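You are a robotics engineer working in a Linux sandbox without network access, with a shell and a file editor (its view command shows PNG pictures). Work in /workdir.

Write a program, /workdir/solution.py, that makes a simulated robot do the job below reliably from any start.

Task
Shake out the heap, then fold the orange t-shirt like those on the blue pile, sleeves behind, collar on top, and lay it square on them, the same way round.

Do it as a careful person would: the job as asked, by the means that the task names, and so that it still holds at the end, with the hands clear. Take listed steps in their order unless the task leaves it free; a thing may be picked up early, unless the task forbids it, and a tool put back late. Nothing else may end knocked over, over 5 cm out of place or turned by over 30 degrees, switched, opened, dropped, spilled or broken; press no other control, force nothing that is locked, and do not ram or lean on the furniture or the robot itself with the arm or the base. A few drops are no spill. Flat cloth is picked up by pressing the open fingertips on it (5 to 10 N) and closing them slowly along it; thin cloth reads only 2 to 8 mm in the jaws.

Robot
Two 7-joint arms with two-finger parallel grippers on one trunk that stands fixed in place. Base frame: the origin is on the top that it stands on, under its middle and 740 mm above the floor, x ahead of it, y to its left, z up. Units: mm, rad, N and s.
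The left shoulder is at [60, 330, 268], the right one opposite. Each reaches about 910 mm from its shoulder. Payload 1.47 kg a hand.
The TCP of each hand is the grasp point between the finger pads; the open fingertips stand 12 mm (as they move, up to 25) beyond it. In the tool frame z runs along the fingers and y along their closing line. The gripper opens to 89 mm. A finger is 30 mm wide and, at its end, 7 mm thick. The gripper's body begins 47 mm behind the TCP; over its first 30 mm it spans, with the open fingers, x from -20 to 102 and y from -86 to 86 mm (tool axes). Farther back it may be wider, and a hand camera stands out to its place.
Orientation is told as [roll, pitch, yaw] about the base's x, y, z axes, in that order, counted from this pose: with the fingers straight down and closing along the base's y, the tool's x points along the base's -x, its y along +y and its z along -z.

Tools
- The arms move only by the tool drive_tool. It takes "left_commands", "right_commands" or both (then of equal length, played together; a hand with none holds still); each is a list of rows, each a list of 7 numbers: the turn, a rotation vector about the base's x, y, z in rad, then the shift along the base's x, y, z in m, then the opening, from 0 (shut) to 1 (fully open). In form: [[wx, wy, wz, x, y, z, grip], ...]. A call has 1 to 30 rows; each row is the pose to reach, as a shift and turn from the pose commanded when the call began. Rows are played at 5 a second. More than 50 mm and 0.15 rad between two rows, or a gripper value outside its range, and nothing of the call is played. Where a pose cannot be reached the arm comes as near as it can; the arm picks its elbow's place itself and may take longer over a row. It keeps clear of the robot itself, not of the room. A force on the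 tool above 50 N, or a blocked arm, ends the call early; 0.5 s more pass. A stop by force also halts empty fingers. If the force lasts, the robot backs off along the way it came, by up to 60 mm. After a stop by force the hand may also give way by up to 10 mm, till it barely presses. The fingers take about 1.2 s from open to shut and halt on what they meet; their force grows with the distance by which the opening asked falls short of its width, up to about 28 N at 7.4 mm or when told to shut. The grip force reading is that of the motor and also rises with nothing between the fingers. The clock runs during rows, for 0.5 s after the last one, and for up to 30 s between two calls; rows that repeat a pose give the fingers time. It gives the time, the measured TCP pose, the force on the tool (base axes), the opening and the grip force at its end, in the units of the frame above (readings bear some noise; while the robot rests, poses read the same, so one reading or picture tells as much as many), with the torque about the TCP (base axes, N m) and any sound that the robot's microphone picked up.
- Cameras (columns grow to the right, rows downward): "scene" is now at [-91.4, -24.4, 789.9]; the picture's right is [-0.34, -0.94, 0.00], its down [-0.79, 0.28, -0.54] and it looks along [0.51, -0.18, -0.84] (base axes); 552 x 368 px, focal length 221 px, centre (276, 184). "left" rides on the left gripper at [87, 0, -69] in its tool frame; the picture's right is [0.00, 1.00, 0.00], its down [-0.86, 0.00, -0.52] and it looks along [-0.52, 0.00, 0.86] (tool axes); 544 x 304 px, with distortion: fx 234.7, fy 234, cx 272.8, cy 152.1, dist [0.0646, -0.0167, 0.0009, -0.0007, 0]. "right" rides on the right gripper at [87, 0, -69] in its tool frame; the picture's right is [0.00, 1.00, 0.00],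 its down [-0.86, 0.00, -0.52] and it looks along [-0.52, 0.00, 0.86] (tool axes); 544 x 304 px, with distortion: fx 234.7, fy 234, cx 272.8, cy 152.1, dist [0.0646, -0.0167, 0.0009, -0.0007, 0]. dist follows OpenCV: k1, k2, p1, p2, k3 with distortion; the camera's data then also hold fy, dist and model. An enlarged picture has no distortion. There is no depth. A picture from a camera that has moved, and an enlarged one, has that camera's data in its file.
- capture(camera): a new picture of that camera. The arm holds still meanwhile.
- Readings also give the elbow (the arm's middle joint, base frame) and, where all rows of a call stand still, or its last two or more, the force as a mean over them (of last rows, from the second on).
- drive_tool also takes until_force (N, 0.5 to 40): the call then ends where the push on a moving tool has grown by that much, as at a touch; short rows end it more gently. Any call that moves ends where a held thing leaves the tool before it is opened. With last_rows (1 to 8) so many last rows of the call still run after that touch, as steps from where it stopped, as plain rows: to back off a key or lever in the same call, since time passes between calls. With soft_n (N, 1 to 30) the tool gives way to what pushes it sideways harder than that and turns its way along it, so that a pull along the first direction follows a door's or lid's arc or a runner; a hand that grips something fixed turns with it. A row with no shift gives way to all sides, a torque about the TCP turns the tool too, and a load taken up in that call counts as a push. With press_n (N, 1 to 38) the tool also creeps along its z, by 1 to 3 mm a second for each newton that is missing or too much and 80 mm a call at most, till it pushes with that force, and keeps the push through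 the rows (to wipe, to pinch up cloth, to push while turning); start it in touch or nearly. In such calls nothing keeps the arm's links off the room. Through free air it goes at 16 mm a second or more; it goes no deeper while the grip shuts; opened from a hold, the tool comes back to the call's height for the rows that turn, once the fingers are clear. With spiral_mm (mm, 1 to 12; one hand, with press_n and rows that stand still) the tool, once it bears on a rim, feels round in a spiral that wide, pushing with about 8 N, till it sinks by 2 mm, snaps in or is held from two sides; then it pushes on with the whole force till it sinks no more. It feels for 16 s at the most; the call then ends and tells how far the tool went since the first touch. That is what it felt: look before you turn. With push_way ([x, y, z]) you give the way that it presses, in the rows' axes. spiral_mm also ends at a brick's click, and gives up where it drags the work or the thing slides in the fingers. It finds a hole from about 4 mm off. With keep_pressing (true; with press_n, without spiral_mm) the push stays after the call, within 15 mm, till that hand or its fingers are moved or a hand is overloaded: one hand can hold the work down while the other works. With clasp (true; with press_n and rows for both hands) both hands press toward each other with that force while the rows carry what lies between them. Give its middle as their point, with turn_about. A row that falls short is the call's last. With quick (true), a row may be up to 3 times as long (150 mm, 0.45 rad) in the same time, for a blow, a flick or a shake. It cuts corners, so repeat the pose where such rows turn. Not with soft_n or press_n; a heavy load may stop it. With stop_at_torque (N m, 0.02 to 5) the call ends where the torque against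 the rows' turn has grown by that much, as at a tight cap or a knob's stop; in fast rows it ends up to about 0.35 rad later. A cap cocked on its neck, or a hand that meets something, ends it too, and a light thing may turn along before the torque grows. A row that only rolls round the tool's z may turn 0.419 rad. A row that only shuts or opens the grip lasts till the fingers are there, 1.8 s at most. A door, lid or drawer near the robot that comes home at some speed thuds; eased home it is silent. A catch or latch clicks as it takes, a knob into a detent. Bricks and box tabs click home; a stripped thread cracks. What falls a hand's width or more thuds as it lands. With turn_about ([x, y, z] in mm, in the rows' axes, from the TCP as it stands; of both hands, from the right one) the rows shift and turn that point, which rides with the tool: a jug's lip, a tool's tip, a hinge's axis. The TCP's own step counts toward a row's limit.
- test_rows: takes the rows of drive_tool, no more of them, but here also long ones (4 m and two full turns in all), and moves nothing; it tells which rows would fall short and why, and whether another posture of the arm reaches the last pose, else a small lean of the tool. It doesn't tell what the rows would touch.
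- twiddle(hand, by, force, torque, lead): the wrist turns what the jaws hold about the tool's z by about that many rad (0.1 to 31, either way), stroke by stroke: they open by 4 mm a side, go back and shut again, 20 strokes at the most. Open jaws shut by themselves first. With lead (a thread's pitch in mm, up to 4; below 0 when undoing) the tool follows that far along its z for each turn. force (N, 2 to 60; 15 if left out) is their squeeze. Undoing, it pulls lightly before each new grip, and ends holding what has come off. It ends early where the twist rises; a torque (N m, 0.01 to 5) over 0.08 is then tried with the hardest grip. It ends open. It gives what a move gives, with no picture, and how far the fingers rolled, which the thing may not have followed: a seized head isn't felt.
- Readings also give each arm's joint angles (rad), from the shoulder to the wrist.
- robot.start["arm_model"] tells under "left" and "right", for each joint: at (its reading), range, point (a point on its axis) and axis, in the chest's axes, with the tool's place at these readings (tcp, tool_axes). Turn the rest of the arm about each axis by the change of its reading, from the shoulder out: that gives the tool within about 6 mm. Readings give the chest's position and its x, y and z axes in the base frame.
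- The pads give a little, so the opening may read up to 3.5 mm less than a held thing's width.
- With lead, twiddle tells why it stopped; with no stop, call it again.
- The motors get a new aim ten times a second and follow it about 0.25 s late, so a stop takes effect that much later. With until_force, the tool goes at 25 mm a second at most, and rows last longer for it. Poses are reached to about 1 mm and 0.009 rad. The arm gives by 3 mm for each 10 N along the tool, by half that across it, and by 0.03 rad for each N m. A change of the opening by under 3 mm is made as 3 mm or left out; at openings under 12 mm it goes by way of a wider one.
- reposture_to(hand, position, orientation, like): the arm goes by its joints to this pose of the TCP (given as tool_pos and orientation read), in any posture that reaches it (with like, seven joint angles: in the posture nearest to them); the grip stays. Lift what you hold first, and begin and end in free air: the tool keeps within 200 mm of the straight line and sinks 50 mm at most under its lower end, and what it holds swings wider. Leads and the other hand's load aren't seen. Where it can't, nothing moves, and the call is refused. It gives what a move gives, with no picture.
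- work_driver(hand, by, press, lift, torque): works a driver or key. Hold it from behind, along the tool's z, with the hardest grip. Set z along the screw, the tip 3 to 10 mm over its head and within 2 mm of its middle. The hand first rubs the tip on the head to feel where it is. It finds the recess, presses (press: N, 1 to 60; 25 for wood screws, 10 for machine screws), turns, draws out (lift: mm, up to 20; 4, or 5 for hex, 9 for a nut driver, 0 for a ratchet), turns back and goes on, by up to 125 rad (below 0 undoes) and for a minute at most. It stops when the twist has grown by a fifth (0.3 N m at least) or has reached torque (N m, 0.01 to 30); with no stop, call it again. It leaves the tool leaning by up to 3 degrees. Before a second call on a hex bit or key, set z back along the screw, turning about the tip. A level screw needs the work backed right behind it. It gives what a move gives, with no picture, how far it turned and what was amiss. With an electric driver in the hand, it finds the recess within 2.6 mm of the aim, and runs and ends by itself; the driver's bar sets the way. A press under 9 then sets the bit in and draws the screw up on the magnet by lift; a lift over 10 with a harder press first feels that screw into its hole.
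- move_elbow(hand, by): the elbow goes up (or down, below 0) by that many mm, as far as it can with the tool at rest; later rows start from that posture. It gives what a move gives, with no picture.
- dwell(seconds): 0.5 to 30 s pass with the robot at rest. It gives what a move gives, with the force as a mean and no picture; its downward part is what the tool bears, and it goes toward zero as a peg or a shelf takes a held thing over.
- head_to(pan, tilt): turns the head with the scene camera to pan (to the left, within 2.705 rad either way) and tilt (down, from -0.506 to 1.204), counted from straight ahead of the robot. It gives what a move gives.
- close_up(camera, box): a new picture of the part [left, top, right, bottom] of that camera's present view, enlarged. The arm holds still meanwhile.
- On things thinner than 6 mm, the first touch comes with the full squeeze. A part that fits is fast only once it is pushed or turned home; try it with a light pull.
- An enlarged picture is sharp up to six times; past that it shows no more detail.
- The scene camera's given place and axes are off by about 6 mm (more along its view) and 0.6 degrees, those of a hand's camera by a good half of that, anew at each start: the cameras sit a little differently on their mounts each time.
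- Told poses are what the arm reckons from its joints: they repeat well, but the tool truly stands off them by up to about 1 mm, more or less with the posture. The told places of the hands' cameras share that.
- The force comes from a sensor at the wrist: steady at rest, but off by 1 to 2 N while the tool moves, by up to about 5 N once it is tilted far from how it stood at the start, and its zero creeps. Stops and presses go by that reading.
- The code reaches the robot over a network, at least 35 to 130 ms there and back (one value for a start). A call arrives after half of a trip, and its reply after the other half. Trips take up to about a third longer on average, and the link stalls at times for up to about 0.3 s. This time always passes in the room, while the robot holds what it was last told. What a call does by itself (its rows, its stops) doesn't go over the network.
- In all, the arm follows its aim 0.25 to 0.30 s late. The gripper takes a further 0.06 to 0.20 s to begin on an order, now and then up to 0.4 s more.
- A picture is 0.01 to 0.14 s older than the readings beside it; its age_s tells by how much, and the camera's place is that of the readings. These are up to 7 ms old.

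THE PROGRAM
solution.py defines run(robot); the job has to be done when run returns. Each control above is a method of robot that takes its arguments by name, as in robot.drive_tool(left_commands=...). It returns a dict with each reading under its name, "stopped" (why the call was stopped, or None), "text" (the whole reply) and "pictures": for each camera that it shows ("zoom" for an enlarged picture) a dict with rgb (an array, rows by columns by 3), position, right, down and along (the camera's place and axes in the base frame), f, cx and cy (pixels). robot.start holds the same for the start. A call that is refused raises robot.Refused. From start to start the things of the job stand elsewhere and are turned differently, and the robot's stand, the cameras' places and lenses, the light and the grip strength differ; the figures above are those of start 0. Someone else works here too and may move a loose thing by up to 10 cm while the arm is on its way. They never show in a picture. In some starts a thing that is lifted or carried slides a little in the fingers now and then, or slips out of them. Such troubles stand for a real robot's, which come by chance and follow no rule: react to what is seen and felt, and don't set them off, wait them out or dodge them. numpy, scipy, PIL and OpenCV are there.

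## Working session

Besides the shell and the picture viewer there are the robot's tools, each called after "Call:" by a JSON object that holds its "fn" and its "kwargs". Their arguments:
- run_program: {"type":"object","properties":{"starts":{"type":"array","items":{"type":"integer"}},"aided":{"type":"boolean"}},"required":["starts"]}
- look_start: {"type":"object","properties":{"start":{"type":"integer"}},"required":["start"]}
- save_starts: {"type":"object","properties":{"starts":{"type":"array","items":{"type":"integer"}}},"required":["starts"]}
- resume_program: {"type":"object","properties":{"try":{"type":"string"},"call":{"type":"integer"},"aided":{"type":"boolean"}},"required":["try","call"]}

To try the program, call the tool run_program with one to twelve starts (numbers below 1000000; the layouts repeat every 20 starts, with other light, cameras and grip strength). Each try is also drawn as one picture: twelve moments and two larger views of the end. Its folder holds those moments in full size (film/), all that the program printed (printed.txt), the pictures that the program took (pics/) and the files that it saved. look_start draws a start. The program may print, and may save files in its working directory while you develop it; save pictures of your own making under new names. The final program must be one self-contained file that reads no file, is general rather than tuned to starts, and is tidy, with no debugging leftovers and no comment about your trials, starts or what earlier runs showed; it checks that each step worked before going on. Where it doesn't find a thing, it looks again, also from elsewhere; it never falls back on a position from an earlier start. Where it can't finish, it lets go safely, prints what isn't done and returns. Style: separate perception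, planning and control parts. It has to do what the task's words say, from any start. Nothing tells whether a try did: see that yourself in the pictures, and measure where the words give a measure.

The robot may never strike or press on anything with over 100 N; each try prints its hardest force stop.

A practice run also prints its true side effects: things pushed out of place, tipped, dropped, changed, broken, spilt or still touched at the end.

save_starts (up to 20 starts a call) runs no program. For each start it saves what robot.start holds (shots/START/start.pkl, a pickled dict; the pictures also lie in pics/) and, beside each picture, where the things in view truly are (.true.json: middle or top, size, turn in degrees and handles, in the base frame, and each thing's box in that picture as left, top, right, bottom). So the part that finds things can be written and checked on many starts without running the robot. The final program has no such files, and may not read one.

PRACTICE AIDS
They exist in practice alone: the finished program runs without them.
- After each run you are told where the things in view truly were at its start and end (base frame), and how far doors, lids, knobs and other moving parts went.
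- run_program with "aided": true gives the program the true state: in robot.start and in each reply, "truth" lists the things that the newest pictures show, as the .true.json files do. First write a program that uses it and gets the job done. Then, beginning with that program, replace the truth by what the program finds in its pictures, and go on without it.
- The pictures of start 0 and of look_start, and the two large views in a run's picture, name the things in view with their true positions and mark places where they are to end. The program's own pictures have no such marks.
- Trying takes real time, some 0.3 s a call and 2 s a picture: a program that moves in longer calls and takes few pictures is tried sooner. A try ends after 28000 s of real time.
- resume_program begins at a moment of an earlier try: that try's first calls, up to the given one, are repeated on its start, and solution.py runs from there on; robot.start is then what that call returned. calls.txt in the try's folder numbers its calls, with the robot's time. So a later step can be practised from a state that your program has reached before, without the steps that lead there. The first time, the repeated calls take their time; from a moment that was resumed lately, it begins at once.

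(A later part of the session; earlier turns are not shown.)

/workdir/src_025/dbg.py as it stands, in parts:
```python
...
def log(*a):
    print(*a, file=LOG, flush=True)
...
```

```bash
cd /workdir && python3 - <<'E'
import re,glob
for d in sorted(glob.glob('runs/02[1356]_*')):
    L=open(d+'/log.txt').read().split('\n'); last=''
    for i,l in enumerate(L):
        if l.startswith('  SHOW'): last=' '.join(l.split()[1:4])
        if 'REFUSED' in l:
            t=l+L[i+1] if ']' not in l else l
            v=[round(float(x),1) for x in re.search(r'\[(.*?)\]',t)[1].split()]
            prev=[x for x in L[:i] if '|l' in x][-1]
            print(d[5:],last,l.split()[1],v[:6],re.findall(r'\|[lr] ([-\d ]+?) F',prev),t.split(']')[-1][:50])
        if 'TWISTED' in l: print(d[5:],last,l)
E
```

```text
021_start252 2 tips print left [337.3, -20.0, 182.0, 1.7, 0.0, -0.0] ['380 480 300', '338 -76 335']  it found no way there; nothing moved
021_start252 12 side 49 left [150.2, -191.8, 122.0, 3.0, 0.0, -0.0] ['380 480 299', '380 -479 300']  it found no way there; nothing moved
021_start273 2 tips print left [339.2, -24.6, 182.0, 1.6, 0.0, -0.0] ['381 479 299', '345 -79 334']  it found no way there; nothing moved
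021_start273 12 side 54 left [152.2, -170.5, 122.0, 3.0, 0.0, -0.0] ['379 480 300', '380 -480 300']  it found no way there; nothing moved
021_start287 2 tips print left [339.1, -21.1, 182.0, 2.0, 0.0, -0.0] ['380 480 299', '360 -58 334']  it found no way there; nothing moved
021_start309 2 tips print left [331.2, -13.6, 182.0, 2.1, 0.0, -0.0] ['380 480 300', '356 -66 334']  it found no way there; nothing moved
021_start322 2 tips print left [339.7, -18.8, 182.0, 1.7, 0.0, -0.0] ['379 480 299', '347 -74 334']  it found no way there; nothing moved
021_start322 4 tips print left [344.0, -83.3, 182.0, 3.2, 0.0, -0.0] ['381 480 300', '393 -12 334']  it found no way there; nothing moved
021_start341 2 tips print left [344.5, -20.2, 182.0, 1.6, 0.0, -0.0] ['380 480 300', '335 -71 334']  it found no way there; nothing moved
021_start341 4 tips print left [330.0, -151.0, 182.0, 3.2, 0.0, -0.0] ['381 480 300', '383 -92 335']  it found no way there; nothing moved
023_start373 2 tips print left [335.7, -19.9, 182.0, 1.7, 0.0, -0.0] ['381 479 300', '365 -76 334']  it found no way there; nothing moved
023_start373 29 tips print left [254.6, 243.2, 238.1, 2.8, -0.4, 0.2] ['369 272 334', '451 191 240']  it found no way there; nothing moved
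023_start373 29 tips print   TWISTED [0.0, 1.43]
023_start373 31 tips print left [254.6, 243.2, 238.1, 2.8, -0.4, 0.2] ['369 272 334', '454 188 240']  it found no way there; nothing moved
023_start373 31 tips print   TWISTED [0.0, 1.42]
023_start373 33 tips print left [254.6, 243.2, 238.1, 2.8, -0.4, 0.2] ['368 272 334', '451 191 240']  it found no way there; nothing moved
023_start373 33 tips print   TWISTED [0.0, 1.43]
023_start373 35 tips print left [254.6, 243.2, 238.1, 2.8, -0.4, 0.2] ['368 270 334', '451 190 241']  it found no way there; nothing moved
023_start373 35 tips print   TWISTED [0.0, 1.43]
023_start373 37 tips print left [254.6, 243.2, 238.1, 2.8, -0.4, 0.2] ['368 271 334', '452 188 242']  it found no way there; nothing moved
023_start373 37 tips print   TWISTED [0.0, 1.41]
023_start373 39 tips print left [254.6, 243.2, 238.1, 2.8, -0.4, 0.2] ['368 271 335', '453 188 240']  it found no way there; nothing moved
023_start373 39 tips print   TWISTED [0.0, 1.42]
023_start373 41 tips print left [254.6, 243.2, 238.1, 2.8, -0.4, 0.2] ['368 271 334', '453 188 240']  it found no way there; nothing moved
023_start373 41 tips print   TWISTED [0.01, 1.41]
023_start385 2 tips print left [332.0, -15.5, 182.0, 2.1, 0.0, -0.0] ['380 480 301', '357 -58 334']  it found no way there; nothing moved
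023_start385 49 tips print right [427.9, 277.1, 244.5, 5.3, 0.1, 0.2] ['369 313 335', '380 -480 300']  it found no way there; nothing moved
023_start385 59 shoulders print left [444.0, 172.9, 121.8, 3.0, 0.1, -0.0] ['380 480 300', '602 163 121']  it found no way there; nothing moved
023_start385 59 shoulders print   TWISTED [0.07, 0.05]
023_start408 2 tips print left [332.7, -22.1, 182.0, 1.7, 0.0, -0.0] ['380 480 300', '349 -74 335']  it found no way there; nothing moved
023_start424 2 tips print left [336.4, -20.8, 182.0, 1.6, 0.0, -0.0] ['380 480 300', '359 -74 334']  it found no way there; nothing moved
023_start441 2 tips print left [339.7, -20.0, 182.0, 1.6, 0.0, -0.0] ['380 479 300', '358 -72 334']  it found no way there; nothing moved
023_start471 2 tips print left [341.1, -18.2, 182.0, 2.1, 0.0, -0.0] ['380 480 299', '356 -74 334']  it found no way there; nothing moved
025_start480 2 tips print left [337.4, -24.3, 182.0, 1.7, 0.0, -0.0] ['379 480 300', '344 -71 334']  it found no way there; nothing moved
025_start503 2 tips print left [339.7, -21.1, 182.0, 1.6, 0.0, -0.0] ['380 479 300', '358 -80 334']  it found no way there; nothing moved
025_start526 2 tips print left [338.3, -17.9, 182.0, 1.6, 0.0, -0.0] ['380 480 300', '359 -75 334']  it found no way there; nothing moved
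025_start550 2 tips print left [333.2, -18.2, 182.0, 2.1, 0.0, -0.0] ['381 479 301', '342 -57 334']  it found no way there; nothing moved
025_start574 2 tips print left [336.4, -23.5, 182.0, 1.7, 0.0, -0.0] ['380 479 300', '335 -67 334']  it found no way there; nothing moved
025_start595 2 tips print left [332.8, -16.7, 182.0, 1.6, 0.0, -0.0] ['380 480 300', '350 -71 334']  it found no way there; nothing moved
026_start603 2 tips print left [340.4, -21.8, 182.0, 1.6, 0.0, -0.0] ['380 479 301', '353 -65 334']  it found no way there; nothing moved
026_start636 2 tips print left [339.1, -16.0, 182.0, 1.7, 0.0, -0.0] ['381 480 300', '361 -76 334']  it found no way there; nothing moved
026_start636 22 spread 0.961 right [262.4, -274.4, 120.9, 4.7, -0.3, -0.1] ['492 -271 121', '380 -480 300']  it found no way there; nothing moved
026_start657 2 tips print left [336.6, -23.2, 182.0, 1.6, 0.0, -0.0] ['380 480 300', '351 -71 334']  it found no way there; nothing moved
026_start678 2 tips print left [338.5, -17.6, 182.0, 1.6, 0.0, -0.0] ['380 480 300', '354 -72 334']  it found no way there; nothing moved
026_start699 2 tips print left [335.7, -15.4, 182.0, 1.6, 0.0, -0.0] ['380 480 300', '338 -70 334']  it found no way there; nothing moved
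026_start711 2 tips print left [334.5, -15.2, 182.0, 2.1, 0.0, -0.0] ['380 480 300', '349 -58 334']  it found no way there; nothing moved
```

```bash
cd /workdir; cat b.sh; wc -l src/*.py; cat src/head.py src/dbg.py src/dbg2.py src/var.py; cat ed.py build.py
```

```text
cd /workdir && python3 build.py head dbg see plan arms skills job dbg2 var && python3 -m pyflakes solution.py 2>/dev/null; true
  230 src/arms.py
   23 src/dbg.py
   59 src/dbg2.py
   42 src/head.py
  228 src/job.py
  225 src/plan.py
  386 src/see.py
  246 src/skills.py
    4 src/var.py
   25 src/x_clear.py
   24 src/x_common.py
   20 src/x_reach.py
   21 src/x_slide.py
   28 src/x_stack.py
   25 src/x_survey.py
 1586 total
from contextlib import suppress

import cv2
import numpy as np
from scipy.optimize import least_squares
from scipy.spatial.transform import Rotation

PI = np.pi
HANDS = ("left", "right")
SIDE = {"left": 1, "right": -1}
SHOULDER = {"left": np.array([60.0, 330.0, 268.0]), "right": np.array([60.0, -330.0, 268.0])}


class Trouble(Exception):
    """A step did not work out."""


def unit(v):
    v = np.asarray(v, float)
    return v / max(1e-9, np.linalg.norm(v))


def perp(v):
    """The vector turned a quarter to the left."""
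    return np.array([-v[1], v[0]], float)


def angle_of(v):
    return float(np.arctan2(v[1], v[0]))


def heading(a):
    return np.array([np.cos(a), np.sin(a)])


def wrap(a):
    return (a + PI) % (2 * PI) - PI


def dist(a, b):
    return float(np.linalg.norm(np.asarray(a, float) - b))

import time, os, re, pickle
LOG = open("log.txt", "a")
def log(*a):
    print(*a, file=LOG, flush=True)
def variant():
    return int(re.findall(r"start(\d+)", os.getcwd())[0])
def log_call(s, name, r, t):
    s.n = getattr(s, "n", 0) + 1
    f = lambda v: " ".join(f"{x:.0f}" for x in v)
    g = lambda v: " ".join(f"{x:.1f}" for x in v)
    log(f"[{s.n}] {name} t={r.get('time')} real={time.time()-t:.0f}", (r.get('stopped') or "")[:110],
        *[f"|{h[0]} {f(r[h+'_tool_pos'])} F {g(r[h+'_ft_force'])} w{r[h+'_width']} q {g(r[h+'_joint angles'])}" for h in HANDS if h+'_tool_pos' in r],
        *[f"{k}:{r[k]}" for k in r if "sound" in k or "short" in k])
    if r.get("truth"): s.truth = r["truth"]
def truth_of(s, name="orange"):
    L = [t for t in getattr(s, "truth", []) if name in t["name"]]
    return max(L, key=lambda t: t["centre"][2]) if L else None
def tlog(s, tag):
    t = truth_of(s)
    if t: log("  TRUTH", tag, np.array(t["own_corners"]).astype(int).tolist(), "neck", t.get("neck"), "open", t["lies_open"], "top", t["top_z"], {k: v for k, v in t.items() if k not in ("name", "centre", "corners", "own_corners", "neck", "lies_open", "top_z", "box")})
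    t = truth_of(s, "blue")
    if t: log("  PILE", t["centre"], t["yaw"])

P = {}
K = [0]
def show(job, cloth, tag, shapes=(), grips=(), nums=()):
    im = cloth.rgb[..., ::-1].copy()
    for s, col in zip(shapes, ((0, 255, 0), (255, 255, 0))):
        for p in s.parts():
            if len(p) > 2: cv2.polylines(im, [cells_of(p)], True, col, 1)
    for g, col in zip(grips, ((255, 0, 0), (0, 255, 255))):
        for sg in (1, -1):
            q = g.place + sg * g.closing * (g.opening / 2 + 3)
            cv2.line(im, cells_of(q + 15 * perp(g.closing)).tolist(), cells_of(q - 15 * perp(g.closing)).tolist(), col, 2)
    im = cv2.flip(im[20:320, 20:400], -1).copy()
    txt = " ".join([f"{s.score:.3f}" for s in shapes] + [f"{v:.0f}" for v in nums])
    cv2.putText(im, txt, (2, 294), 0, 0.5, (255, 255, 255), 1)
    K[0] += 1
    cv2.imwrite(f"d{K[0]:02d}_{tag.replace(' ', '_')}.png", im)
    log("  SHOW", K[0], tag, txt, *[np.round([*s.frame.origin, np.degrees(wrap(s.frame.angle)), np.degrees(s.values[3]), s.values[4]]) for s in shapes], "print", area_of(cloth.print))
    if shapes or nums: tlog(job.arms, tag)
def keep(job, tag, pic):
    K[0] += 1
    cv2.imwrite(f"d{K[0]:02d}_{tag.replace(' ', '_')}.png", pic["rgb"][..., ::-1])
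def show_pile(eyes, view, pile, tag, *nums):
    g = np.stack(np.meshgrid(np.arange(160, -160, -1.), np.arange(200, -200, -1.), indexing="ij"), -1)
    c = ((pile.frame.place(g) - ORIGIN) / CELL)[..., ::-1].astype(np.float32)
    im = cv2.remap(view.rgb, c, None, cv2.INTER_CUBIC)
    cv2.rectangle(im, (200 - 94, 160 - 114), (200 + 94, 160 + 114), (0, 255, 0), 1)
    txt = " ".join(f"{v:.0f}" for v in np.hstack(nums))
    cv2.putText(im, txt, (2, 314), 0, 0.55, (255, 255, 255), 1)
    keep(None, tag, dict(rgb=im)); log("  PILEVIEW", tag, txt); plog(eyes.arms, pile)
def plog(arms, pile):
    t, b = truth_of(arms), truth_of(arms, "blue")
    if t and b:
        f = Frame(b["centre"][:2], np.radians(b["yaw"] - 90))
        L = lambda p: [int(v) for v in (*f.local(p[:2]), p[2])]
        log("  INPILE own", [L(p) for p in t["own_corners"]], "box", [L(p)[:2] for p in t["corners"]], "neck", L(t["neck"]), "top", t["top_z"], "pile seen", L([*pile.frame.origin, np.degrees(pile.frame.angle - f.angle)]))
def hang(job, tag, pile=None, top=None):
    m = job.hands.line()[0]; c = m[:2] if pile is None else pile.frame.origin
    r = 170 if pile is not None or job.hands.line()[2] < 200 else 260
    keep(job, "h_" + tag, job.eyes.enlarged([(c[0] + i * 110, c[1] + j * r, z) for i in (-1.4, 1) for j in (-1, 1) for z in (0, top or m[2])]))
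    tlog(job.arms, tag)
def detail(job, cloth):
    lo, hi = cloth.outline.min(0) - 20, cloth.outline.max(0) + 20
    keep(job, "detail", job.eyes.enlarged([(x, y, 0) for x in (lo[0], hi[0]) for y in (lo[1], hi[1])]))
def profile(job):
    o = job.pile.frame.origin
    pic = job.eyes.from_above("left", o, 190, 300, job.arms.yaw("left") > middle_yaw("left", o))
    pix = project(dict(pic, dist=None), [(*c, z) for c in job.pile.corners(25) for z in (0, 100)])
    pix = np.clip(pix, 0, (544, 304))
    keep(job, "profile", job.arms.call("close_up", camera="left", box=[int(v) for v in (*pix.min(0), *pix.max(0))])["pictures"]["zoom"])
_run = run
def run(robot):
    import traceback
    v = variant() // 20 % 6 if robot.start['time'] < 5 else int(re.findall(r'runs/(\d+)', os.getcwd())[0]) - FIRST_RUN
    for k, vals in VARIANTS.items(): P[k] = vals[v % len(vals)]
    log("wall", time.strftime("%H:%M:%S"), P)
    try: _run(robot)
    except Exception as e:
        log(traceback.format_exc()); print("CRASH", repr(e)[:80])
    log("wall", time.strftime("%H:%M:%S"))
FIRST_RUN = 18
VARIANTS = dict(inset=[5], open=[36], low=[18], sweep=[25], taut=[4], brush=[15], short=[0.3], shoulder=[152], redo=[0], steps=[22],
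  more=[-5], past=[-15], narrow=[5], taper=[19], inward=[0.13], resume=["fold_half"], last=["fold"], edge=[0],
  cycles=[2], inlay=[0, 0, 0, 0, 100, 100], tuck=[100, 70, 100, 70, 80, 80], together=[0, 1, 0, 1, 0, 0])
def edit(path, *pairs):
    p='/workdir/src/'+path; s=open(p).read()
    for a,b in pairs:
        assert s.count(a)==1,(path,a,s.count(a))
        s=s.replace(a,b)
    open(p,'w').write(s)
def between(path,a,b=None):
    s=open('/workdir/src/'+path).read(); i=s.index(a); j=s.index(b,i) if b else len(s); return s[i:j]
import sys
parts=sys.argv[1:]
open('/workdir/solution.py','w').write("\n".join(open(f'/workdir/src/{p}.py').read() for p in parts))
```

```bash
cd /workdir; cat src/see.py
```

```text
# ---------------------------------------------------------------------------------------------
# Perception: pictures are redrawn as maps seen from straight above, in cells of CELL mm.
# ---------------------------------------------------------------------------------------------

CELL = 2.0
ORIGIN = np.array([40.0, -500.0])
GRID = np.stack(np.meshgrid(np.arange(ORIGIN[0], 720, CELL), np.arange(ORIGIN[1], 640, CELL),
                            indexing="ij"), -1)

# A flat t-shirt: along it from the hem, and to the left of its middle.
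HALF_SHIRT = [(0, 160), (260, 163), (255, 198), (325, 228), (375, 188), (405, 145), (428, 90),
              (432, 62), (445, 53), (429, 30)]
SHIRT = np.array(HALF_SHIRT + [(a, -b) for a, b in HALF_SHIRT[::-1]], float)
SHIRT_LENGTH, HALF_BODY = SHIRT[:, 0].max(), HALF_SHIRT[0][1]


def project(picture, points):
    """Pixel places of points given in the base frame."""
    ray = np.asarray(points, float) - picture["position"]
    depth = np.maximum(ray @ picture["along"], 1e-3)
    x, y = ray @ picture["right"] / depth, ray @ picture["down"] / depth
    if picture.get("dist") is not None:
        k1, k2, p1, p2, k3 = picture["dist"]
        r2 = np.minimum(x * x + y * y, 2.5)
        radial = 1 + r2 * (k1 + r2 * (k2 + r2 * k3))
        x, y = (x * radial + 2 * p1 * x * y + p2 * (r2 + 2 * x * x),
                y * radial + p1 * (r2 + 2 * y * y) + 2 * p2 * x * y)
    return np.stack([picture["cx"] + picture["f"] * x,
                     picture["cy"] + picture.get("fy", picture["f"]) * y], -1)


def corrected(picture, error):
    """The picture with its camera shifted and turned by the six numbers of its mount's error."""
    turn = Rotation.from_rotvec(error[3:])
    axes = {name: turn.apply(picture[name]) for name in ("right", "down", "along")}
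    return dict(picture, position=picture["position"] + error[:3], **axes)


def camera_error(picture, pixels, places):
    """The likeliest error of a camera's mount, given where it showed some known places."""
    spread = np.array([6.0, 6.0, 10.0, 0.012, 0.012, 0.012])

    def misfit(values):
        off = project(corrected(picture, values * spread), places) - pixels
        return np.append(off.ravel() * 250.0 / picture["f"], values)

    return least_squares(misfit, np.zeros(6), loss="soft_l1", f_scale=2.0).x * spread


def disc(radius):
    size = 2 * int(round(radius / CELL)) + 1
    return cv2.getStructuringElement(cv2.MORPH_ELLIPSE, (size, size))


def grown(mask, by):
    change = cv2.dilate if by > 0 else cv2.erode
    return change(mask.astype(np.uint8), disc(abs(by))) > 0


def cells_of(points):
    """Places as (column, row) of the map."""
    return np.round((np.asarray(points, float) - ORIGIN) / CELL).astype(np.int32)[..., ::-1].copy()


def painted(polygon):
    return cv2.fillPoly(np.zeros(GRID.shape[:2], np.uint8), [cells_of(polygon)], 1) > 0


def outlines(mask):
    """The outlines of the patches in a mask, in mm, the largest first."""
    found, _ = cv2.findContours(mask.astype(np.uint8), cv2.RETR_EXTERNAL, cv2.CHAIN_APPROX_NONE)
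    found = sorted(found, key=cv2.contourArea, reverse=True)
    return [ORIGIN + CELL * c[:, 0, ::-1] for c in found]


def area_of(mask):
    return np.count_nonzero(mask) * CELL ** 2


class Map:
    """One picture redrawn on the level z, its colours told apart against the table's own."""

    WOOD = (0.2, 4.85, -0.32)        # log of red over green, of green, and of blue over green

    def __init__(self, picture, z, rows=None):
        pixels = project(picture, np.dstack([GRID, np.full(GRID.shape[:2], z)])).astype(np.float32) - 0.5
        height, width = picture["rgb"].shape[:2]
        self.z = z
        self.seen = ((pixels > 0) & (pixels < (width - 1, (rows or height) - 1))).all(-1)
        self.rgb = cv2.remap(picture["rgb"], pixels[..., 0], pixels[..., 1], cv2.INTER_LINEAR)
        light = np.log(cv2.GaussianBlur(self.rgb.astype(np.float32), (0, 0), 0.7) + 4)
        red, green, blue = light[..., 0] - light[..., 1], light[..., 1], light[..., 2] - light[..., 1]
        wood = self.seen & (red > 0.05) & (red < 0.36) & (blue < -0.2) & (green > 4.1)
        red, green, blue = (c - (np.median(c[wood]) if area_of(wood) > 2000 else usual)
                            for c, usual in zip((red, green, blue), self.WOOD))
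        self.light = np.dstack([2 * red, 0.5 * green, 2 * blue])
        self.orange = self.seen & (red > 0.17)
        self.blue = self.seen & (red < -0.3) & (blue > 0.4)
        self.white = self.seen & (red < 0.1) & (red > -0.3) & (blue > 0.17) & (green > -0.35)


def table_edges(view):
    """The x of the table's far edge and the y of its right edge: the first steps in colour outward."""
    bare = view.seen & ~grown(view.orange | view.blue, 10)
    x, y = GRID[:, 0, 0], GRID[0, :, 1]
    edges = []
    for axis, places, band in ((1, x, (y > -330) & (y < 150)), (0, -y, (x > 400) & (x < 560))):
        colour = np.ma.masked_array(view.light, np.dstack([~bare] * 3)).compress(band, axis)
        colour = np.ma.median(colour, axis)
        step = np.ma.abs(colour[6:] - colour[:-6]).sum(1).filled(0.0)
        step[places[3:-3] < (450, 300)[1 - axis]] = 0.0
        if step.max() < 0.15:
            raise Trouble("the table's edges are not in view")
        edges.append(float(places[3:-3][step > 0.7 * step.max()].min() + CELL))
    return edges[0], -edges[1]


class Cloth:
    """The orange shirt's patch in a map."""

    def __init__(self, view, edges):
        room = (GRID[..., 0] < edges[0] + 45) & (GRID[..., 1] > edges[1] - 8)
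        patches = outlines(grown(grown(view.orange & room, -2), 2))
        if not patches or area_of(painted(patches[0])) < 8000:
            raise Trouble("the orange shirt is not in view")
        hull = painted(cv2.convexHull(patches[0].astype(np.float32))[:, 0])
        filled = painted(patches[0])
        self.print = view.white & filled
        self.outline = outlines(filled | (grown(view.white, 2) & hull))[0]
        self.mask = painted(self.outline)
        self.points = GRID[self.mask]
        self.middle = self.points.mean(0)
        self.z = view.z
        on_table = (GRID[..., 0] < edges[0]) & (GRID[..., 1] > edges[1])
        self.known = on_table & view.seen & (self.mask | ~grown(view.white, 4))
        self.whole = not (grown(self.mask, 4) & ~view.seen).any()
        self.rgb = view.rgb  #DBG

    def shows_print(self):
        return area_of(self.print) > 700

    def extreme(self, near, way, within=50.0):
        """The outline's point near a place that lies farthest along a way."""
        gap = np.linalg.norm(self.outline - near, axis=1)
        close = self.outline[gap < max(within, gap.min() + 15)]
        return close[np.argmax(close @ way)]

    def end(self, frame, across, way=1):
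        """The outline's point farthest along a frame (or back along it), that far to the left."""
        local = frame.local(self.outline)
        gap = np.abs(local[:, 1] - across)
        return self.outline[np.argmax(way * local[:, 0] - 20 * np.maximum(gap - 4, 0))]

    def length(self, frame, across):
        return dist(self.end(frame, across), self.end(frame, across, -1))

    def side(self, frame, sign, first, last):
        """The straight line along the left or right edge between two stations of a frame."""
        along, across = frame.local(self.outline).T
        on_side = (along > first) & (along < last) & (sign * across > 0)
        if np.count_nonzero(on_side) < 20:
            raise Trouble("the shirt's side is not where it should be")
        slope, offset = np.polyfit(along[on_side], across[on_side], 1)
        return Frame(frame.place((0, offset)), frame.angle + np.arctan(slope))


class Frame:
    """A place and a heading on the table."""

    def __init__(self, origin, angle):
        self.origin, self.angle = np.asarray(origin, float), float(angle)
        self.along, self.left = heading(angle), perp(heading(angle))

    def place(self, local):
        return self.origin + np.asarray(local, float) @ np.array([self.along, self.left])

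    def local(self, points):
        return (np.asarray(points, float) - self.origin) @ np.array([self.along, self.left]).T


def clipped(polygon, normal, offset):
    """The part of a polygon that lies behind a line."""
    side = polygon @ normal - offset
    kept = []
    for i in range(len(polygon)):
        if (side[i - 1] < 0) != (side[i] < 0):
            kept.append(polygon[i - 1] + (polygon[i] - polygon[i - 1]) * side[i - 1] / (side[i - 1] - side[i]))
        if side[i] < 0:
            kept.append(polygon[i])
    return np.array(kept).reshape(-1, 2)


class Shape:
    """The t-shirt lying somewhere, with all that is beyond one line folded over."""

    CENTRE = np.array([225.0, 0.0])
    STEP, SIZE = 4.0, 200

    def __init__(self, x, y, angle, fold_angle=0.0, fold_offset=400.0):
        self.values = np.array([x, y, angle, fold_angle, fold_offset], float)
        self.frame = Frame((x, y) - self.CENTRE[0] * heading(angle), angle)
        self.normal = heading(fold_angle)
        self.offset = fold_offset + self.CENTRE @ self.normal
        self.score = 0.0

    def is_folded(self, local):
        return np.asarray(local, float) @ self.normal > self.offset

    def place(self, local):
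        """Where points of the flat shirt lie."""
        beyond = np.maximum(np.asarray(local, float) @ self.normal - self.offset, 0.0)
        return self.frame.place(local - 2 * beyond[..., None] * self.normal)

    def parts(self):
        """The outlines of the part that stays and of the one that is folded over."""
        return [self.place(clipped(SHIRT, s * self.normal, s * self.offset)) for s in (1, -1)]

    @classmethod
    def raster(cls, polygons, middle):
        image = np.zeros((cls.SIZE, cls.SIZE), np.uint8)
        for polygon in polygons:
            if len(polygon) > 2:
                fine = ((polygon - middle) / cls.STEP + cls.SIZE / 2) * 16
                cv2.fillPoly(image, [np.round(fine).astype(np.int32)], 1, shift=4)
        return image

    @classmethod
    def signature(cls, image):
        """A raster's middle, and its farthest reach from there in each of 72 directions."""
        moments = cv2.moments(image, True)
        middle = np.array([moments["m10"], moments["m01"]]) / moments["m00"]
        rim = np.vstack(cv2.findContours(image, cv2.RETR_EXTERNAL, cv2.CHAIN_APPROX_NONE)[0])[:, 0] - middle
        reach = np.zeros(72)
        sector = np.round(np.arctan2(rim[:, 1], rim[:, 0]) * 36 / PI).astype(int) % 72
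        np.maximum.at(reach, sector, np.linalg.norm(rim, axis=1))
        return (middle - cls.SIZE / 2) * cls.STEP, reach


def improved(shape, target, known, middle, free):
    """Climbs to the nearest best overlap with the known part of a raster, changing the first `free` values."""
    def scored(values):
        trial = Shape(*values)
        image = Shape.raster(trial.parts(), middle) & known
        trial.score = np.count_nonzero(image & target) / np.count_nonzero(image | target)
        return trial

    best = scored(shape.values)
    for scale in (1.0, 0.5, 0.25, 0.12):
        steps = np.diag([12.0, 12.0, 0.06, 0.1, 16.0])[:free] * scale
        if free > 3:
            shift = heading(best.values[2] + best.values[3])
            steps = np.vstack([steps, np.array([*(-12 * shift), 0, 0, 12.0]) * scale])
        for _ in range(8):
            before = best
            for step in (*steps, *-steps):
                trial = scored(best.values + step)
                if trial.score > best.score:
                    best = trial
            if best is before:
                break
    return best


def fit_shirt(cloth, expected=None):
    """The flat shape and the once folded shape that cover the cloth best, as far as the table is in view.

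    Shapes that head the expected way are preferred.
    """
    def likely(angle):
        return expected is not None and abs(wrap(angle - expected)) < 0.45

    def rank(shape):
        return shape.score + 0.05 * likely(shape.frame.angle)

    target = Shape.raster([cloth.outline], cloth.middle)
    _, seen = Shape.signature(target)
    turned = np.array([np.roll(seen, -k) for k in range(72)])
    folds = [(0.0, 400.0)] + [(a, d) for a in np.radians(np.arange(0, 360, 15)) for d in range(0, 220, 25)]
    guesses = []
    for fold in folds:
        middle, reach = Shape.signature(Shape.raster(Shape(0, 0, 0, *fold).parts(), (0, 0)))
        misfit = np.abs(turned - reach).mean(1)
        for k in np.flatnonzero((misfit <= np.roll(misfit, 1)) & (misfit <= np.roll(misfit, -1))):
            place = cloth.middle - Frame((0, 0), k * PI / 36).place(middle)
            guesses.append((misfit[k], (*place, k * PI / 36, *fold)))
    guesses.sort()
    known = Shape.raster(outlines(cloth.known)[:1], cloth.middle)
    target &= known
    flat = [improved(Shape(*v), target, known, cloth.middle, 3) for _, v in guesses if v[4] == 400.0]
    chosen = guesses[:12] + [guess for guess in guesses[12:] if likely(guess[1][2])][:4]
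    folded = [improved(Shape(*v), target, known, cloth.middle, 5) for _, v in chosen]
    return max(flat, key=rank), max(folded + flat, key=rank)


def shift_between(cloth, view, point, radius=60.0, most=36.0):
    """How far the cloth round a point lies from where it was seen before, and the share that disagrees."""
    column, row = cells_of(point)
    r, m = int(radius / CELL), int(most / CELL)

    def cut(mask, half):
        return np.pad(mask.astype(np.float32), half)[row:row + 2 * half + 1, column:column + 2 * half + 1]

    weight = cut(view.seen, r) * disc(radius)
    if weight.sum() < 0.3 * disc(radius).sum():
        raise Trouble("the place to pinch is not in the hand's view")
    now = cut(view.orange | (view.white & grown(cloth.print, most)), r)
    wrong = cv2.matchTemplate(cut(cloth.mask, r + m), weight * (1 - 2 * now), cv2.TM_CCORR)
    wrong = (wrong + (weight * now).sum()) / weight.sum()
    shifts = -CELL * (np.dstack(np.indices(wrong.shape)) - m)
    best = np.unravel_index(np.argmin(wrong + 6e-5 * (shifts ** 2).sum(-1)), wrong.shape)
    return shifts[best], float(wrong[best])


class Box:
    """The smallest rectangle round an outline. Its frame is in its middle and heads nearest to an angle."""

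    def __init__(self, outline, near):
        middle, size, degrees = cv2.minAreaRect(outline.astype(np.float32))
        quarters = round(wrap(near - np.radians(degrees)) / (PI / 2))
        self.frame = Frame(middle, wrap(np.radians(degrees) + quarters * PI / 2))
        self.length, self.width = size[::-1] if quarters % 2 else size
        self.fill = cv2.contourArea(outline.astype(np.float32)) / (self.length * self.width)

    def corners(self, margin=0.0):
        half = np.array([self.length, self.width]) / 2 + margin
        return self.frame.place(half * [(-1, 1), (1, 1), (1, -1), (-1, -1)])

    def covers(self, points, margin=0.0):
        return (np.abs(self.frame.local(points)) < np.array([self.length, self.width]) / 2 + margin).all(-1)


class Pile(Box):
    """The top shirt of the pile. Its frame heads from the collar, where it is less square, to the fold."""

    def __init__(self, outline, top):
        box = Box(outline, 0.0)
        frame = Frame(box.frame.origin, box.frame.angle + (PI / 2 if box.width > box.length else 0.0))
        along = frame.local(GRID[painted(outline)])[:, 0]
        ends = [np.count_nonzero(s * along > max(box.length, box.width) / 2 - 18) for s in (1, -1)]
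        super().__init__(outline, frame.angle + (PI if ends[0] < ends[1] else 0.0))
        self.top = top


def blue_outline(view, near):
    """The outline of the shirt-sized blue patch nearest to a place."""
    patches = [c for c in outlines(grown(grown(view.blue, -4), 4))[:4] if 25000 < area_of(painted(c)) < 90000]
    if not patches:
        raise Trouble("the blue pile is not in view")
    return min(patches, key=lambda c: dist(c.mean(0), near))


def middle_of(outline):
    return GRID[painted(outline)].mean(0)


def measure_pile(aside, above, turned, near):
    """The pile from three pictures of a hand's camera.

    Its rim lies on the level where the views from aside and from above agree. The view with the hand
    turned half round cancels the error of the camera's mount.
    """
    def outline(picture, z):
        return blue_outline(Map(picture, z), near)

    low, high = 20.0, 60.0
    gap, later = (middle_of(outline(above, z)) - middle_of(outline(aside, z)) for z in (low, high))
    rim = low - (high - low) * (gap @ (later - gap)) / dist(later, gap) ** 2
    if not 5 < rim < 150:
        raise Trouble("the pile's height is unclear")
    first, second, third = (outline(picture, rim) for picture in (aside, above, turned))
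    shift = (middle_of(third) - middle_of(second)) / 2
    return Pile(outlines(painted(first) & painted(second))[0] + shift, rim + 14.0)


def faults_of(outline, shows_print, pile):
    """What is wrong with the folded shirt that has this outline, if it is to lie square on the pile."""
    local = pile.frame.local(outline)
    half = np.array([pile.length, pile.width]) / 2 + 3
    beyond = np.array([local.max(0), -local.min(0)]) - half
    box = Box(outline, pile.frame.angle)
    log("  FAULTS beyond", beyond.round().tolist(), "size", beyond.sum(0).round(), "fill", round(box.fill, 2), "turn", round(wrap(box.frame.angle - pile.frame.angle), 2))  #DBG
    faults = {"its front is not on top": not shows_print,
              "its edges are off the pile's": np.abs(beyond).max() > 24,
              "its size is not the pile's": np.abs(beyond.sum(0)).max() > 26,
              "it is not square": box.fill < 0.8}
    return [fault for fault, found in faults.items() if found]
```

```bash
cd /workdir; cat src/plan.py
```

```text
# ---------------------------------------------------------------------------------------------
# Planning: where to pinch, and where to take what is pinched.
# ---------------------------------------------------------------------------------------------

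class Grip:
    """A pinch at a place, with the jaws closing along a way from an opening."""

    def __init__(self, place, closing, opening):
        self.place, self.closing, self.opening = np.asarray(place, float), closing, opening

    def drag(self):
        """How far from the place the cloth lies that the closing fingers bring there."""
        return self.opening / 2 + 2


def reaches(grips):
    return np.array([dist(grip.place, SHOULDER[hand][:2]) for grip, hand in zip(grips, HANDS)])


def arm_gap(grips):
    """How near the arms come, seen from above, when the left hand takes the first grip and the right the second."""
    left, right = (np.linspace(SHOULDER[hand][:2], grip.place, 60) for grip, hand in zip(grips, HANDS))
    return np.linalg.norm(left[:, None] - right, axis=2).min()


def within_reach(grips):
    uncrossed = unit(grips[0].place - grips[1].place)[1] > -0.25
    return uncrossed and arm_gap(grips) > 100 and reaches(grips).max() < 770


def left_first(grips):
    return max(grips, grips[::-1], key=arm_gap)


def tip_grips(cloth, room, attempt):
    """The two ends of a heap that lie farthest apart in some room; later attempts take a third corner in."""
    patches = outlines(cloth.mask & room)
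    if not patches:
        raise Trouble("the shirt lies out of reach")
    rim = np.vstack(patches)
    gaps = np.linalg.norm(rim[:, None] - rim, axis=2)
    tips = [rim[i] for i in np.unravel_index(np.argmax(gaps), gaps.shape)]
    along, across = np.abs(Frame(np.mean(tips, axis=0), angle_of(tips[1] - tips[0])).local(rim)).T
    third = rim[np.argmax(across + 0.4 * along * (across > 0.5 * across.max()))]
    choices = []
    for pair in (tips, [third, tips[0]], [third, tips[1]]):
        ways = [unit(p - GRID[cloth.mask & room & (np.linalg.norm(GRID - p, axis=2) < 45)].mean(0)) for p in pair]
        inset = np.clip((dist(*pair) - 150) / 2, 0, 20)
        grips = left_first([Grip(p - inset * way, perp(way), 55) for p, way in zip(pair, ways)])
        if within_reach(grips) and dist(*pair) > (210 if choices else 140):
            choices.append(grips)
    if not choices:
        raise Trouble("there is no room for two hands on the shirt")
    return choices[attempt % len(choices)]


def collar_grips(cloth, frame):
    """Two places at the near end of a shirt that lies on the pile."""
    across = frame.local(cloth.middle)[1] + np.array([72, -72])
    station = max(frame.local(cloth.end(frame, b, -1))[0] for b in across) + 28
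    return [Grip(frame.place((station, b)), frame.along, 44) for b in across]


def hem_corner(cloth, frame, sign):
    return cloth.extreme(frame.place((0, sign * HALF_BODY)), sign * frame.left - frame.along, 80)


def hem_is_clear(cloth, frame):
    """Whether the hem shows as a straight edge of its full width."""
    left, right = (hem_corner(cloth, frame, sign) for sign in (1, -1))
    hem = Frame((left + right) / 2, angle_of(left - right) - PI / 2)
    edge = hem.local([cloth.end(hem, across, -1) for across in range(-120, 121, 30)])[:, 0]
    return abs(dist(left, right) - 2 * HALF_BODY) < 30 and np.abs(edge).max() < 18


def hem_grips(cloth, frame):
    corners = [hem_corner(cloth, frame, sign) for sign in (1, -1)]
    left = unit(corners[0] - corners[1])
    along = -perp(left)
    return [Grip(c - 18 * sign * left + 12 * along, along, 42) for c, sign in zip(corners, (1, -1))]


def shoulder_grip(cloth, frame, sign):
    along, across = frame.local(cloth.outline).T
    widest = np.max(sign * across[along > along.max() - 190])
    return Grip(cloth.end(frame, sign * min(P["shoulder"], widest - 22)) - 10 * frame.along, frame.along, 44)


def side_grips(cloth, frame):
    """Hem and shoulder of either side; first the side that the arms reach with more ease."""
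    pairs = []
    for sign in (1, -1):
        top = cloth.end(frame, sign * 160) - 18 * frame.along - 8 * sign * frame.left
        hem = hem_corner(cloth, frame, sign) + 18 * frame.along - 12 * sign * frame.left
        pairs.append([Grip(hem, frame.left, 42), Grip(top, frame.left, 44)])
    return sorted(pairs, key=lambda pair: np.abs(reaches(pair) - 470).max())


def next_hold(cloth, shape, last):
    """The name and the grips of the hold that brings the shirt nearer to lying flat, face down.

    A shirt that lies face up is first laid crosswise, and then taken up from its other side.
    """
    holds = [("shoulders", [shoulder_grip(cloth, shape.frame, sign) for sign in (1, -1)])]
    if last == "side":
        holds.append(("hem", hem_grips(cloth, shape.frame)))
    elif last != "hem" and not shape.is_folded([(42, 140), (42, -140)]).any():
        holds.insert(0, ("hem", hem_grips(cloth, shape.frame)))
    if last == "tips" or shape.is_folded([(330, 0)]).any():
        choices = [(name, left_first(grips)) for name, grips in holds]
    else:
        choices = [(name, grips[::-1] if cloth.shows_print() else grips) for name, grips in holds]
    if last != "side":
        choices += [("side", grips) for grips in side_grips(cloth, shape.frame)]
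    choices += [(name, left_first(grips)) for name, grips in holds]
    return next((c for c in choices if within_reach(c[1])), choices[-1])


def free_lane(pile, outline, hem_x, margin, angles=(0.0,)):
    """The frame nearest to the robot's middle in which an outline lies clear of the pile."""
    taken = painted(pile.corners(margin))
    frames = [Frame((hem_x, y), angle) for y in np.arange(-10.0, -221.0, -10.0) for angle in angles]
    return next((frame for frame in frames if not (painted(frame.place(outline)) & taken).any()), frames[-1])


def lay_path(hold, lane, far_edge):
    """Where the middle between the hands goes to lay the hanging shirt out: x, y and z."""
    if hold == "tips":
        lane = max(lane, -150)
        return [(210, lane, 430), (240, lane, 370), (far_edge - 80, lane, 105)]
    if hold == "hem":
        return [(far_edge + 25, lane, 470), (far_edge - 75, lane, 390), (205, lane, 65)]
    if hold == "side":
        lane, end = np.clip(lane, -190, -120), far_edge - 52
        return [(end - 370, lane, 425), (end - 325, lane, 385), (end - 40, lane, 70), (end, lane, 32)]
    end = far_edge + P["edge"]
    return [(end - 385, lane, 435), (end - 345, lane, 395), (end - 60, lane, 100), (end, lane, 85), (end, lane, 32)]


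def clearance_slide(pile, grip):
    """How far to the right the shirt has to go for the fingers at a grip to clear the pile."""
    return next((by for by in range(0, 100, 10) if not pile.covers(grip.place - (0, by), 42)), 100)


def lies_flat(cloth, flat, lane):
    """Whether the shirt lies flat and face down in its lane, with its collar ahead."""
    log("  READY", round(flat.score, 3), round(flat.frame.origin[0]), round(flat.frame.origin[1] - lane), round(flat.frame.angle, 2))  #DBG
    return (flat.score > 0.925 and not cloth.shows_print() and abs(wrap(flat.frame.angle)) < 0.2
            and flat.frame.origin[0] > 125 and -100 < flat.frame.origin[1] - lane < 60)


def collar_is_out(cloth, frame, far_edge):
    """Whether the shirt has its full length, or hangs over the table's edge."""
    ends = np.array([cloth.end(frame, across) for across in (-85, 0, 85)])
    log("  COLLAR", frame.local(ends)[:, 0].round(), ends[:, 0].round(), far_edge)  #DBG
    return ((frame.local(ends)[:, 0] > 408) | (ends[:, 0] > far_edge - 3)).all()


def sleeve_tip(cloth, frame, sign):
    return cloth.extreme(frame.place((330, sign * 220)), sign * frame.left + 0.4 * frame.along, 90)


def sleeves_are_out(cloth, frame, right_edge):
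    """Whether both sleeves have their full length, or hang over the table's edge."""
    tips = np.array([sleeve_tip(cloth, frame, sign) for sign in (1, -1)])
    log("  SLEEVES", frame.local(tips).round().tolist(), tips[1, 1])  #DBG
    return ((np.abs(frame.local(tips)[:, 1]) > 214) | (tips[:, 1] < right_edge + 6)).all()


def side_fold(cloth, frame, sign, half_width):
    """The grips for folding one side in, the way that it goes, and each hand's distance from the fold."""
    seam = cloth.side(frame, sign, 30, 220)
    out = sign * seam.left
    grips = [Grip(sleeve_tip(cloth, frame, sign) - 7 * out - 8 * seam.along, out, 40),
             Grip(hem_corner(cloth, frame, sign) - 3 * out + 18 * seam.along, out, 40)][::sign]
    radii = [HALF_BODY + (g.place - seam.origin) @ out - g.drag() - half_width + more
             for g, more in zip(grips, (P["narrow"], P["taper"])[::sign])]
    return grips, -out, radii


def near_grips(cloth, box, inset, opening, least_span):
    """Grips at both near corners of a partly folded shirt, and how much of it lies beyond them."""
    end = box.length / 2
    slants = [wrap(cloth.side(box.frame, sign, 30 - end, end - 40).angle - box.frame.angle) for sign in (1, -1)]
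    frame = Frame(box.frame.origin, box.frame.angle + np.mean(slants))
    sides = [frame.local(cloth.side(frame, sign, 30 - end, 110 - end).place((25 - end, 0)))[1] for sign in (1, -1)]
    half = max(sides[0] - sides[1] - 26, least_span) / 2
    across = np.mean(sides) + np.array([half, -half])
    station = max(frame.local(cloth.end(frame, b, -1))[0] for b in across) + inset
    return [Grip(frame.place((station, b)), frame.along, opening) for b in across], end - station


def stack_path(pile, length):
    """Where the middle between the hands goes to lay the shirt, which hangs from its fold, on the pile."""
    steps = [(-0.92, 1.12), (-0.88, 0.80), (-0.70, 0.73), (-0.48, 0.60), (-0.28, 0.42), (-0.11, 0.22)]
    steps = np.vstack([np.array(steps) * length, (0.0, P["low"])]) + (length / 2 + P["past"], pile.top + TIP)
    return [(*pile.frame.place((along, 0)), z) for along, z in steps]


def arc(radius, short=0.0):
    """Shifts onward and up that turn a flap over its fold, ending an angle short of flat."""
    turns = np.linspace(0, PI - short, 9)[1:]
    share = turns / turns[-1]
    return list(zip(radius * (1 - np.cos(turns)), radius * np.sin(turns) * (0.75 + 0.25 * share ** 4) + 8 * share))


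def yaws_for(grips, goal, nearer):
    """Each hand's yaw: its wrist has room to take the grips across a frame, and the cameras don't meet
    when the hands come nearer."""
    span = grips[0].place - grips[1].place
    options = []
    for hand, grip, sign in zip(HANDS, grips, (1, -1)):
        middle = later = middle_yaw(hand, grip.place)
        if goal is not None:
            later = middle_yaw(hand, goal.place((0, sign * np.linalg.norm(span) / 2)))
            later -= wrap(angle_of(goal.left) - angle_of(span))
        yaws = [middle + wrap(angle_of(s * grip.closing) - PI / 2 - middle) for s in (1, -1)]
        options.append([(yaw, max(abs(yaw - middle), abs(yaw - later) - 0.2),
                         max(0.0, sign * heading(yaw) @ unit(span))) for yaw in yaws])

    def cost(pair):
        room = np.linalg.norm(span) - nearer - 95 - 90 * (pair[0][2] + pair[1][2])
        return sum(roll ** 2 + 100 * max(0.0, roll - YAW_PLAY) for _, roll, _ in pair) + 0.5 * max(0.0, -room)

    return [option[0] for option in min(((a, b) for a in options[0] for b in options[1]), key=cost)]
```

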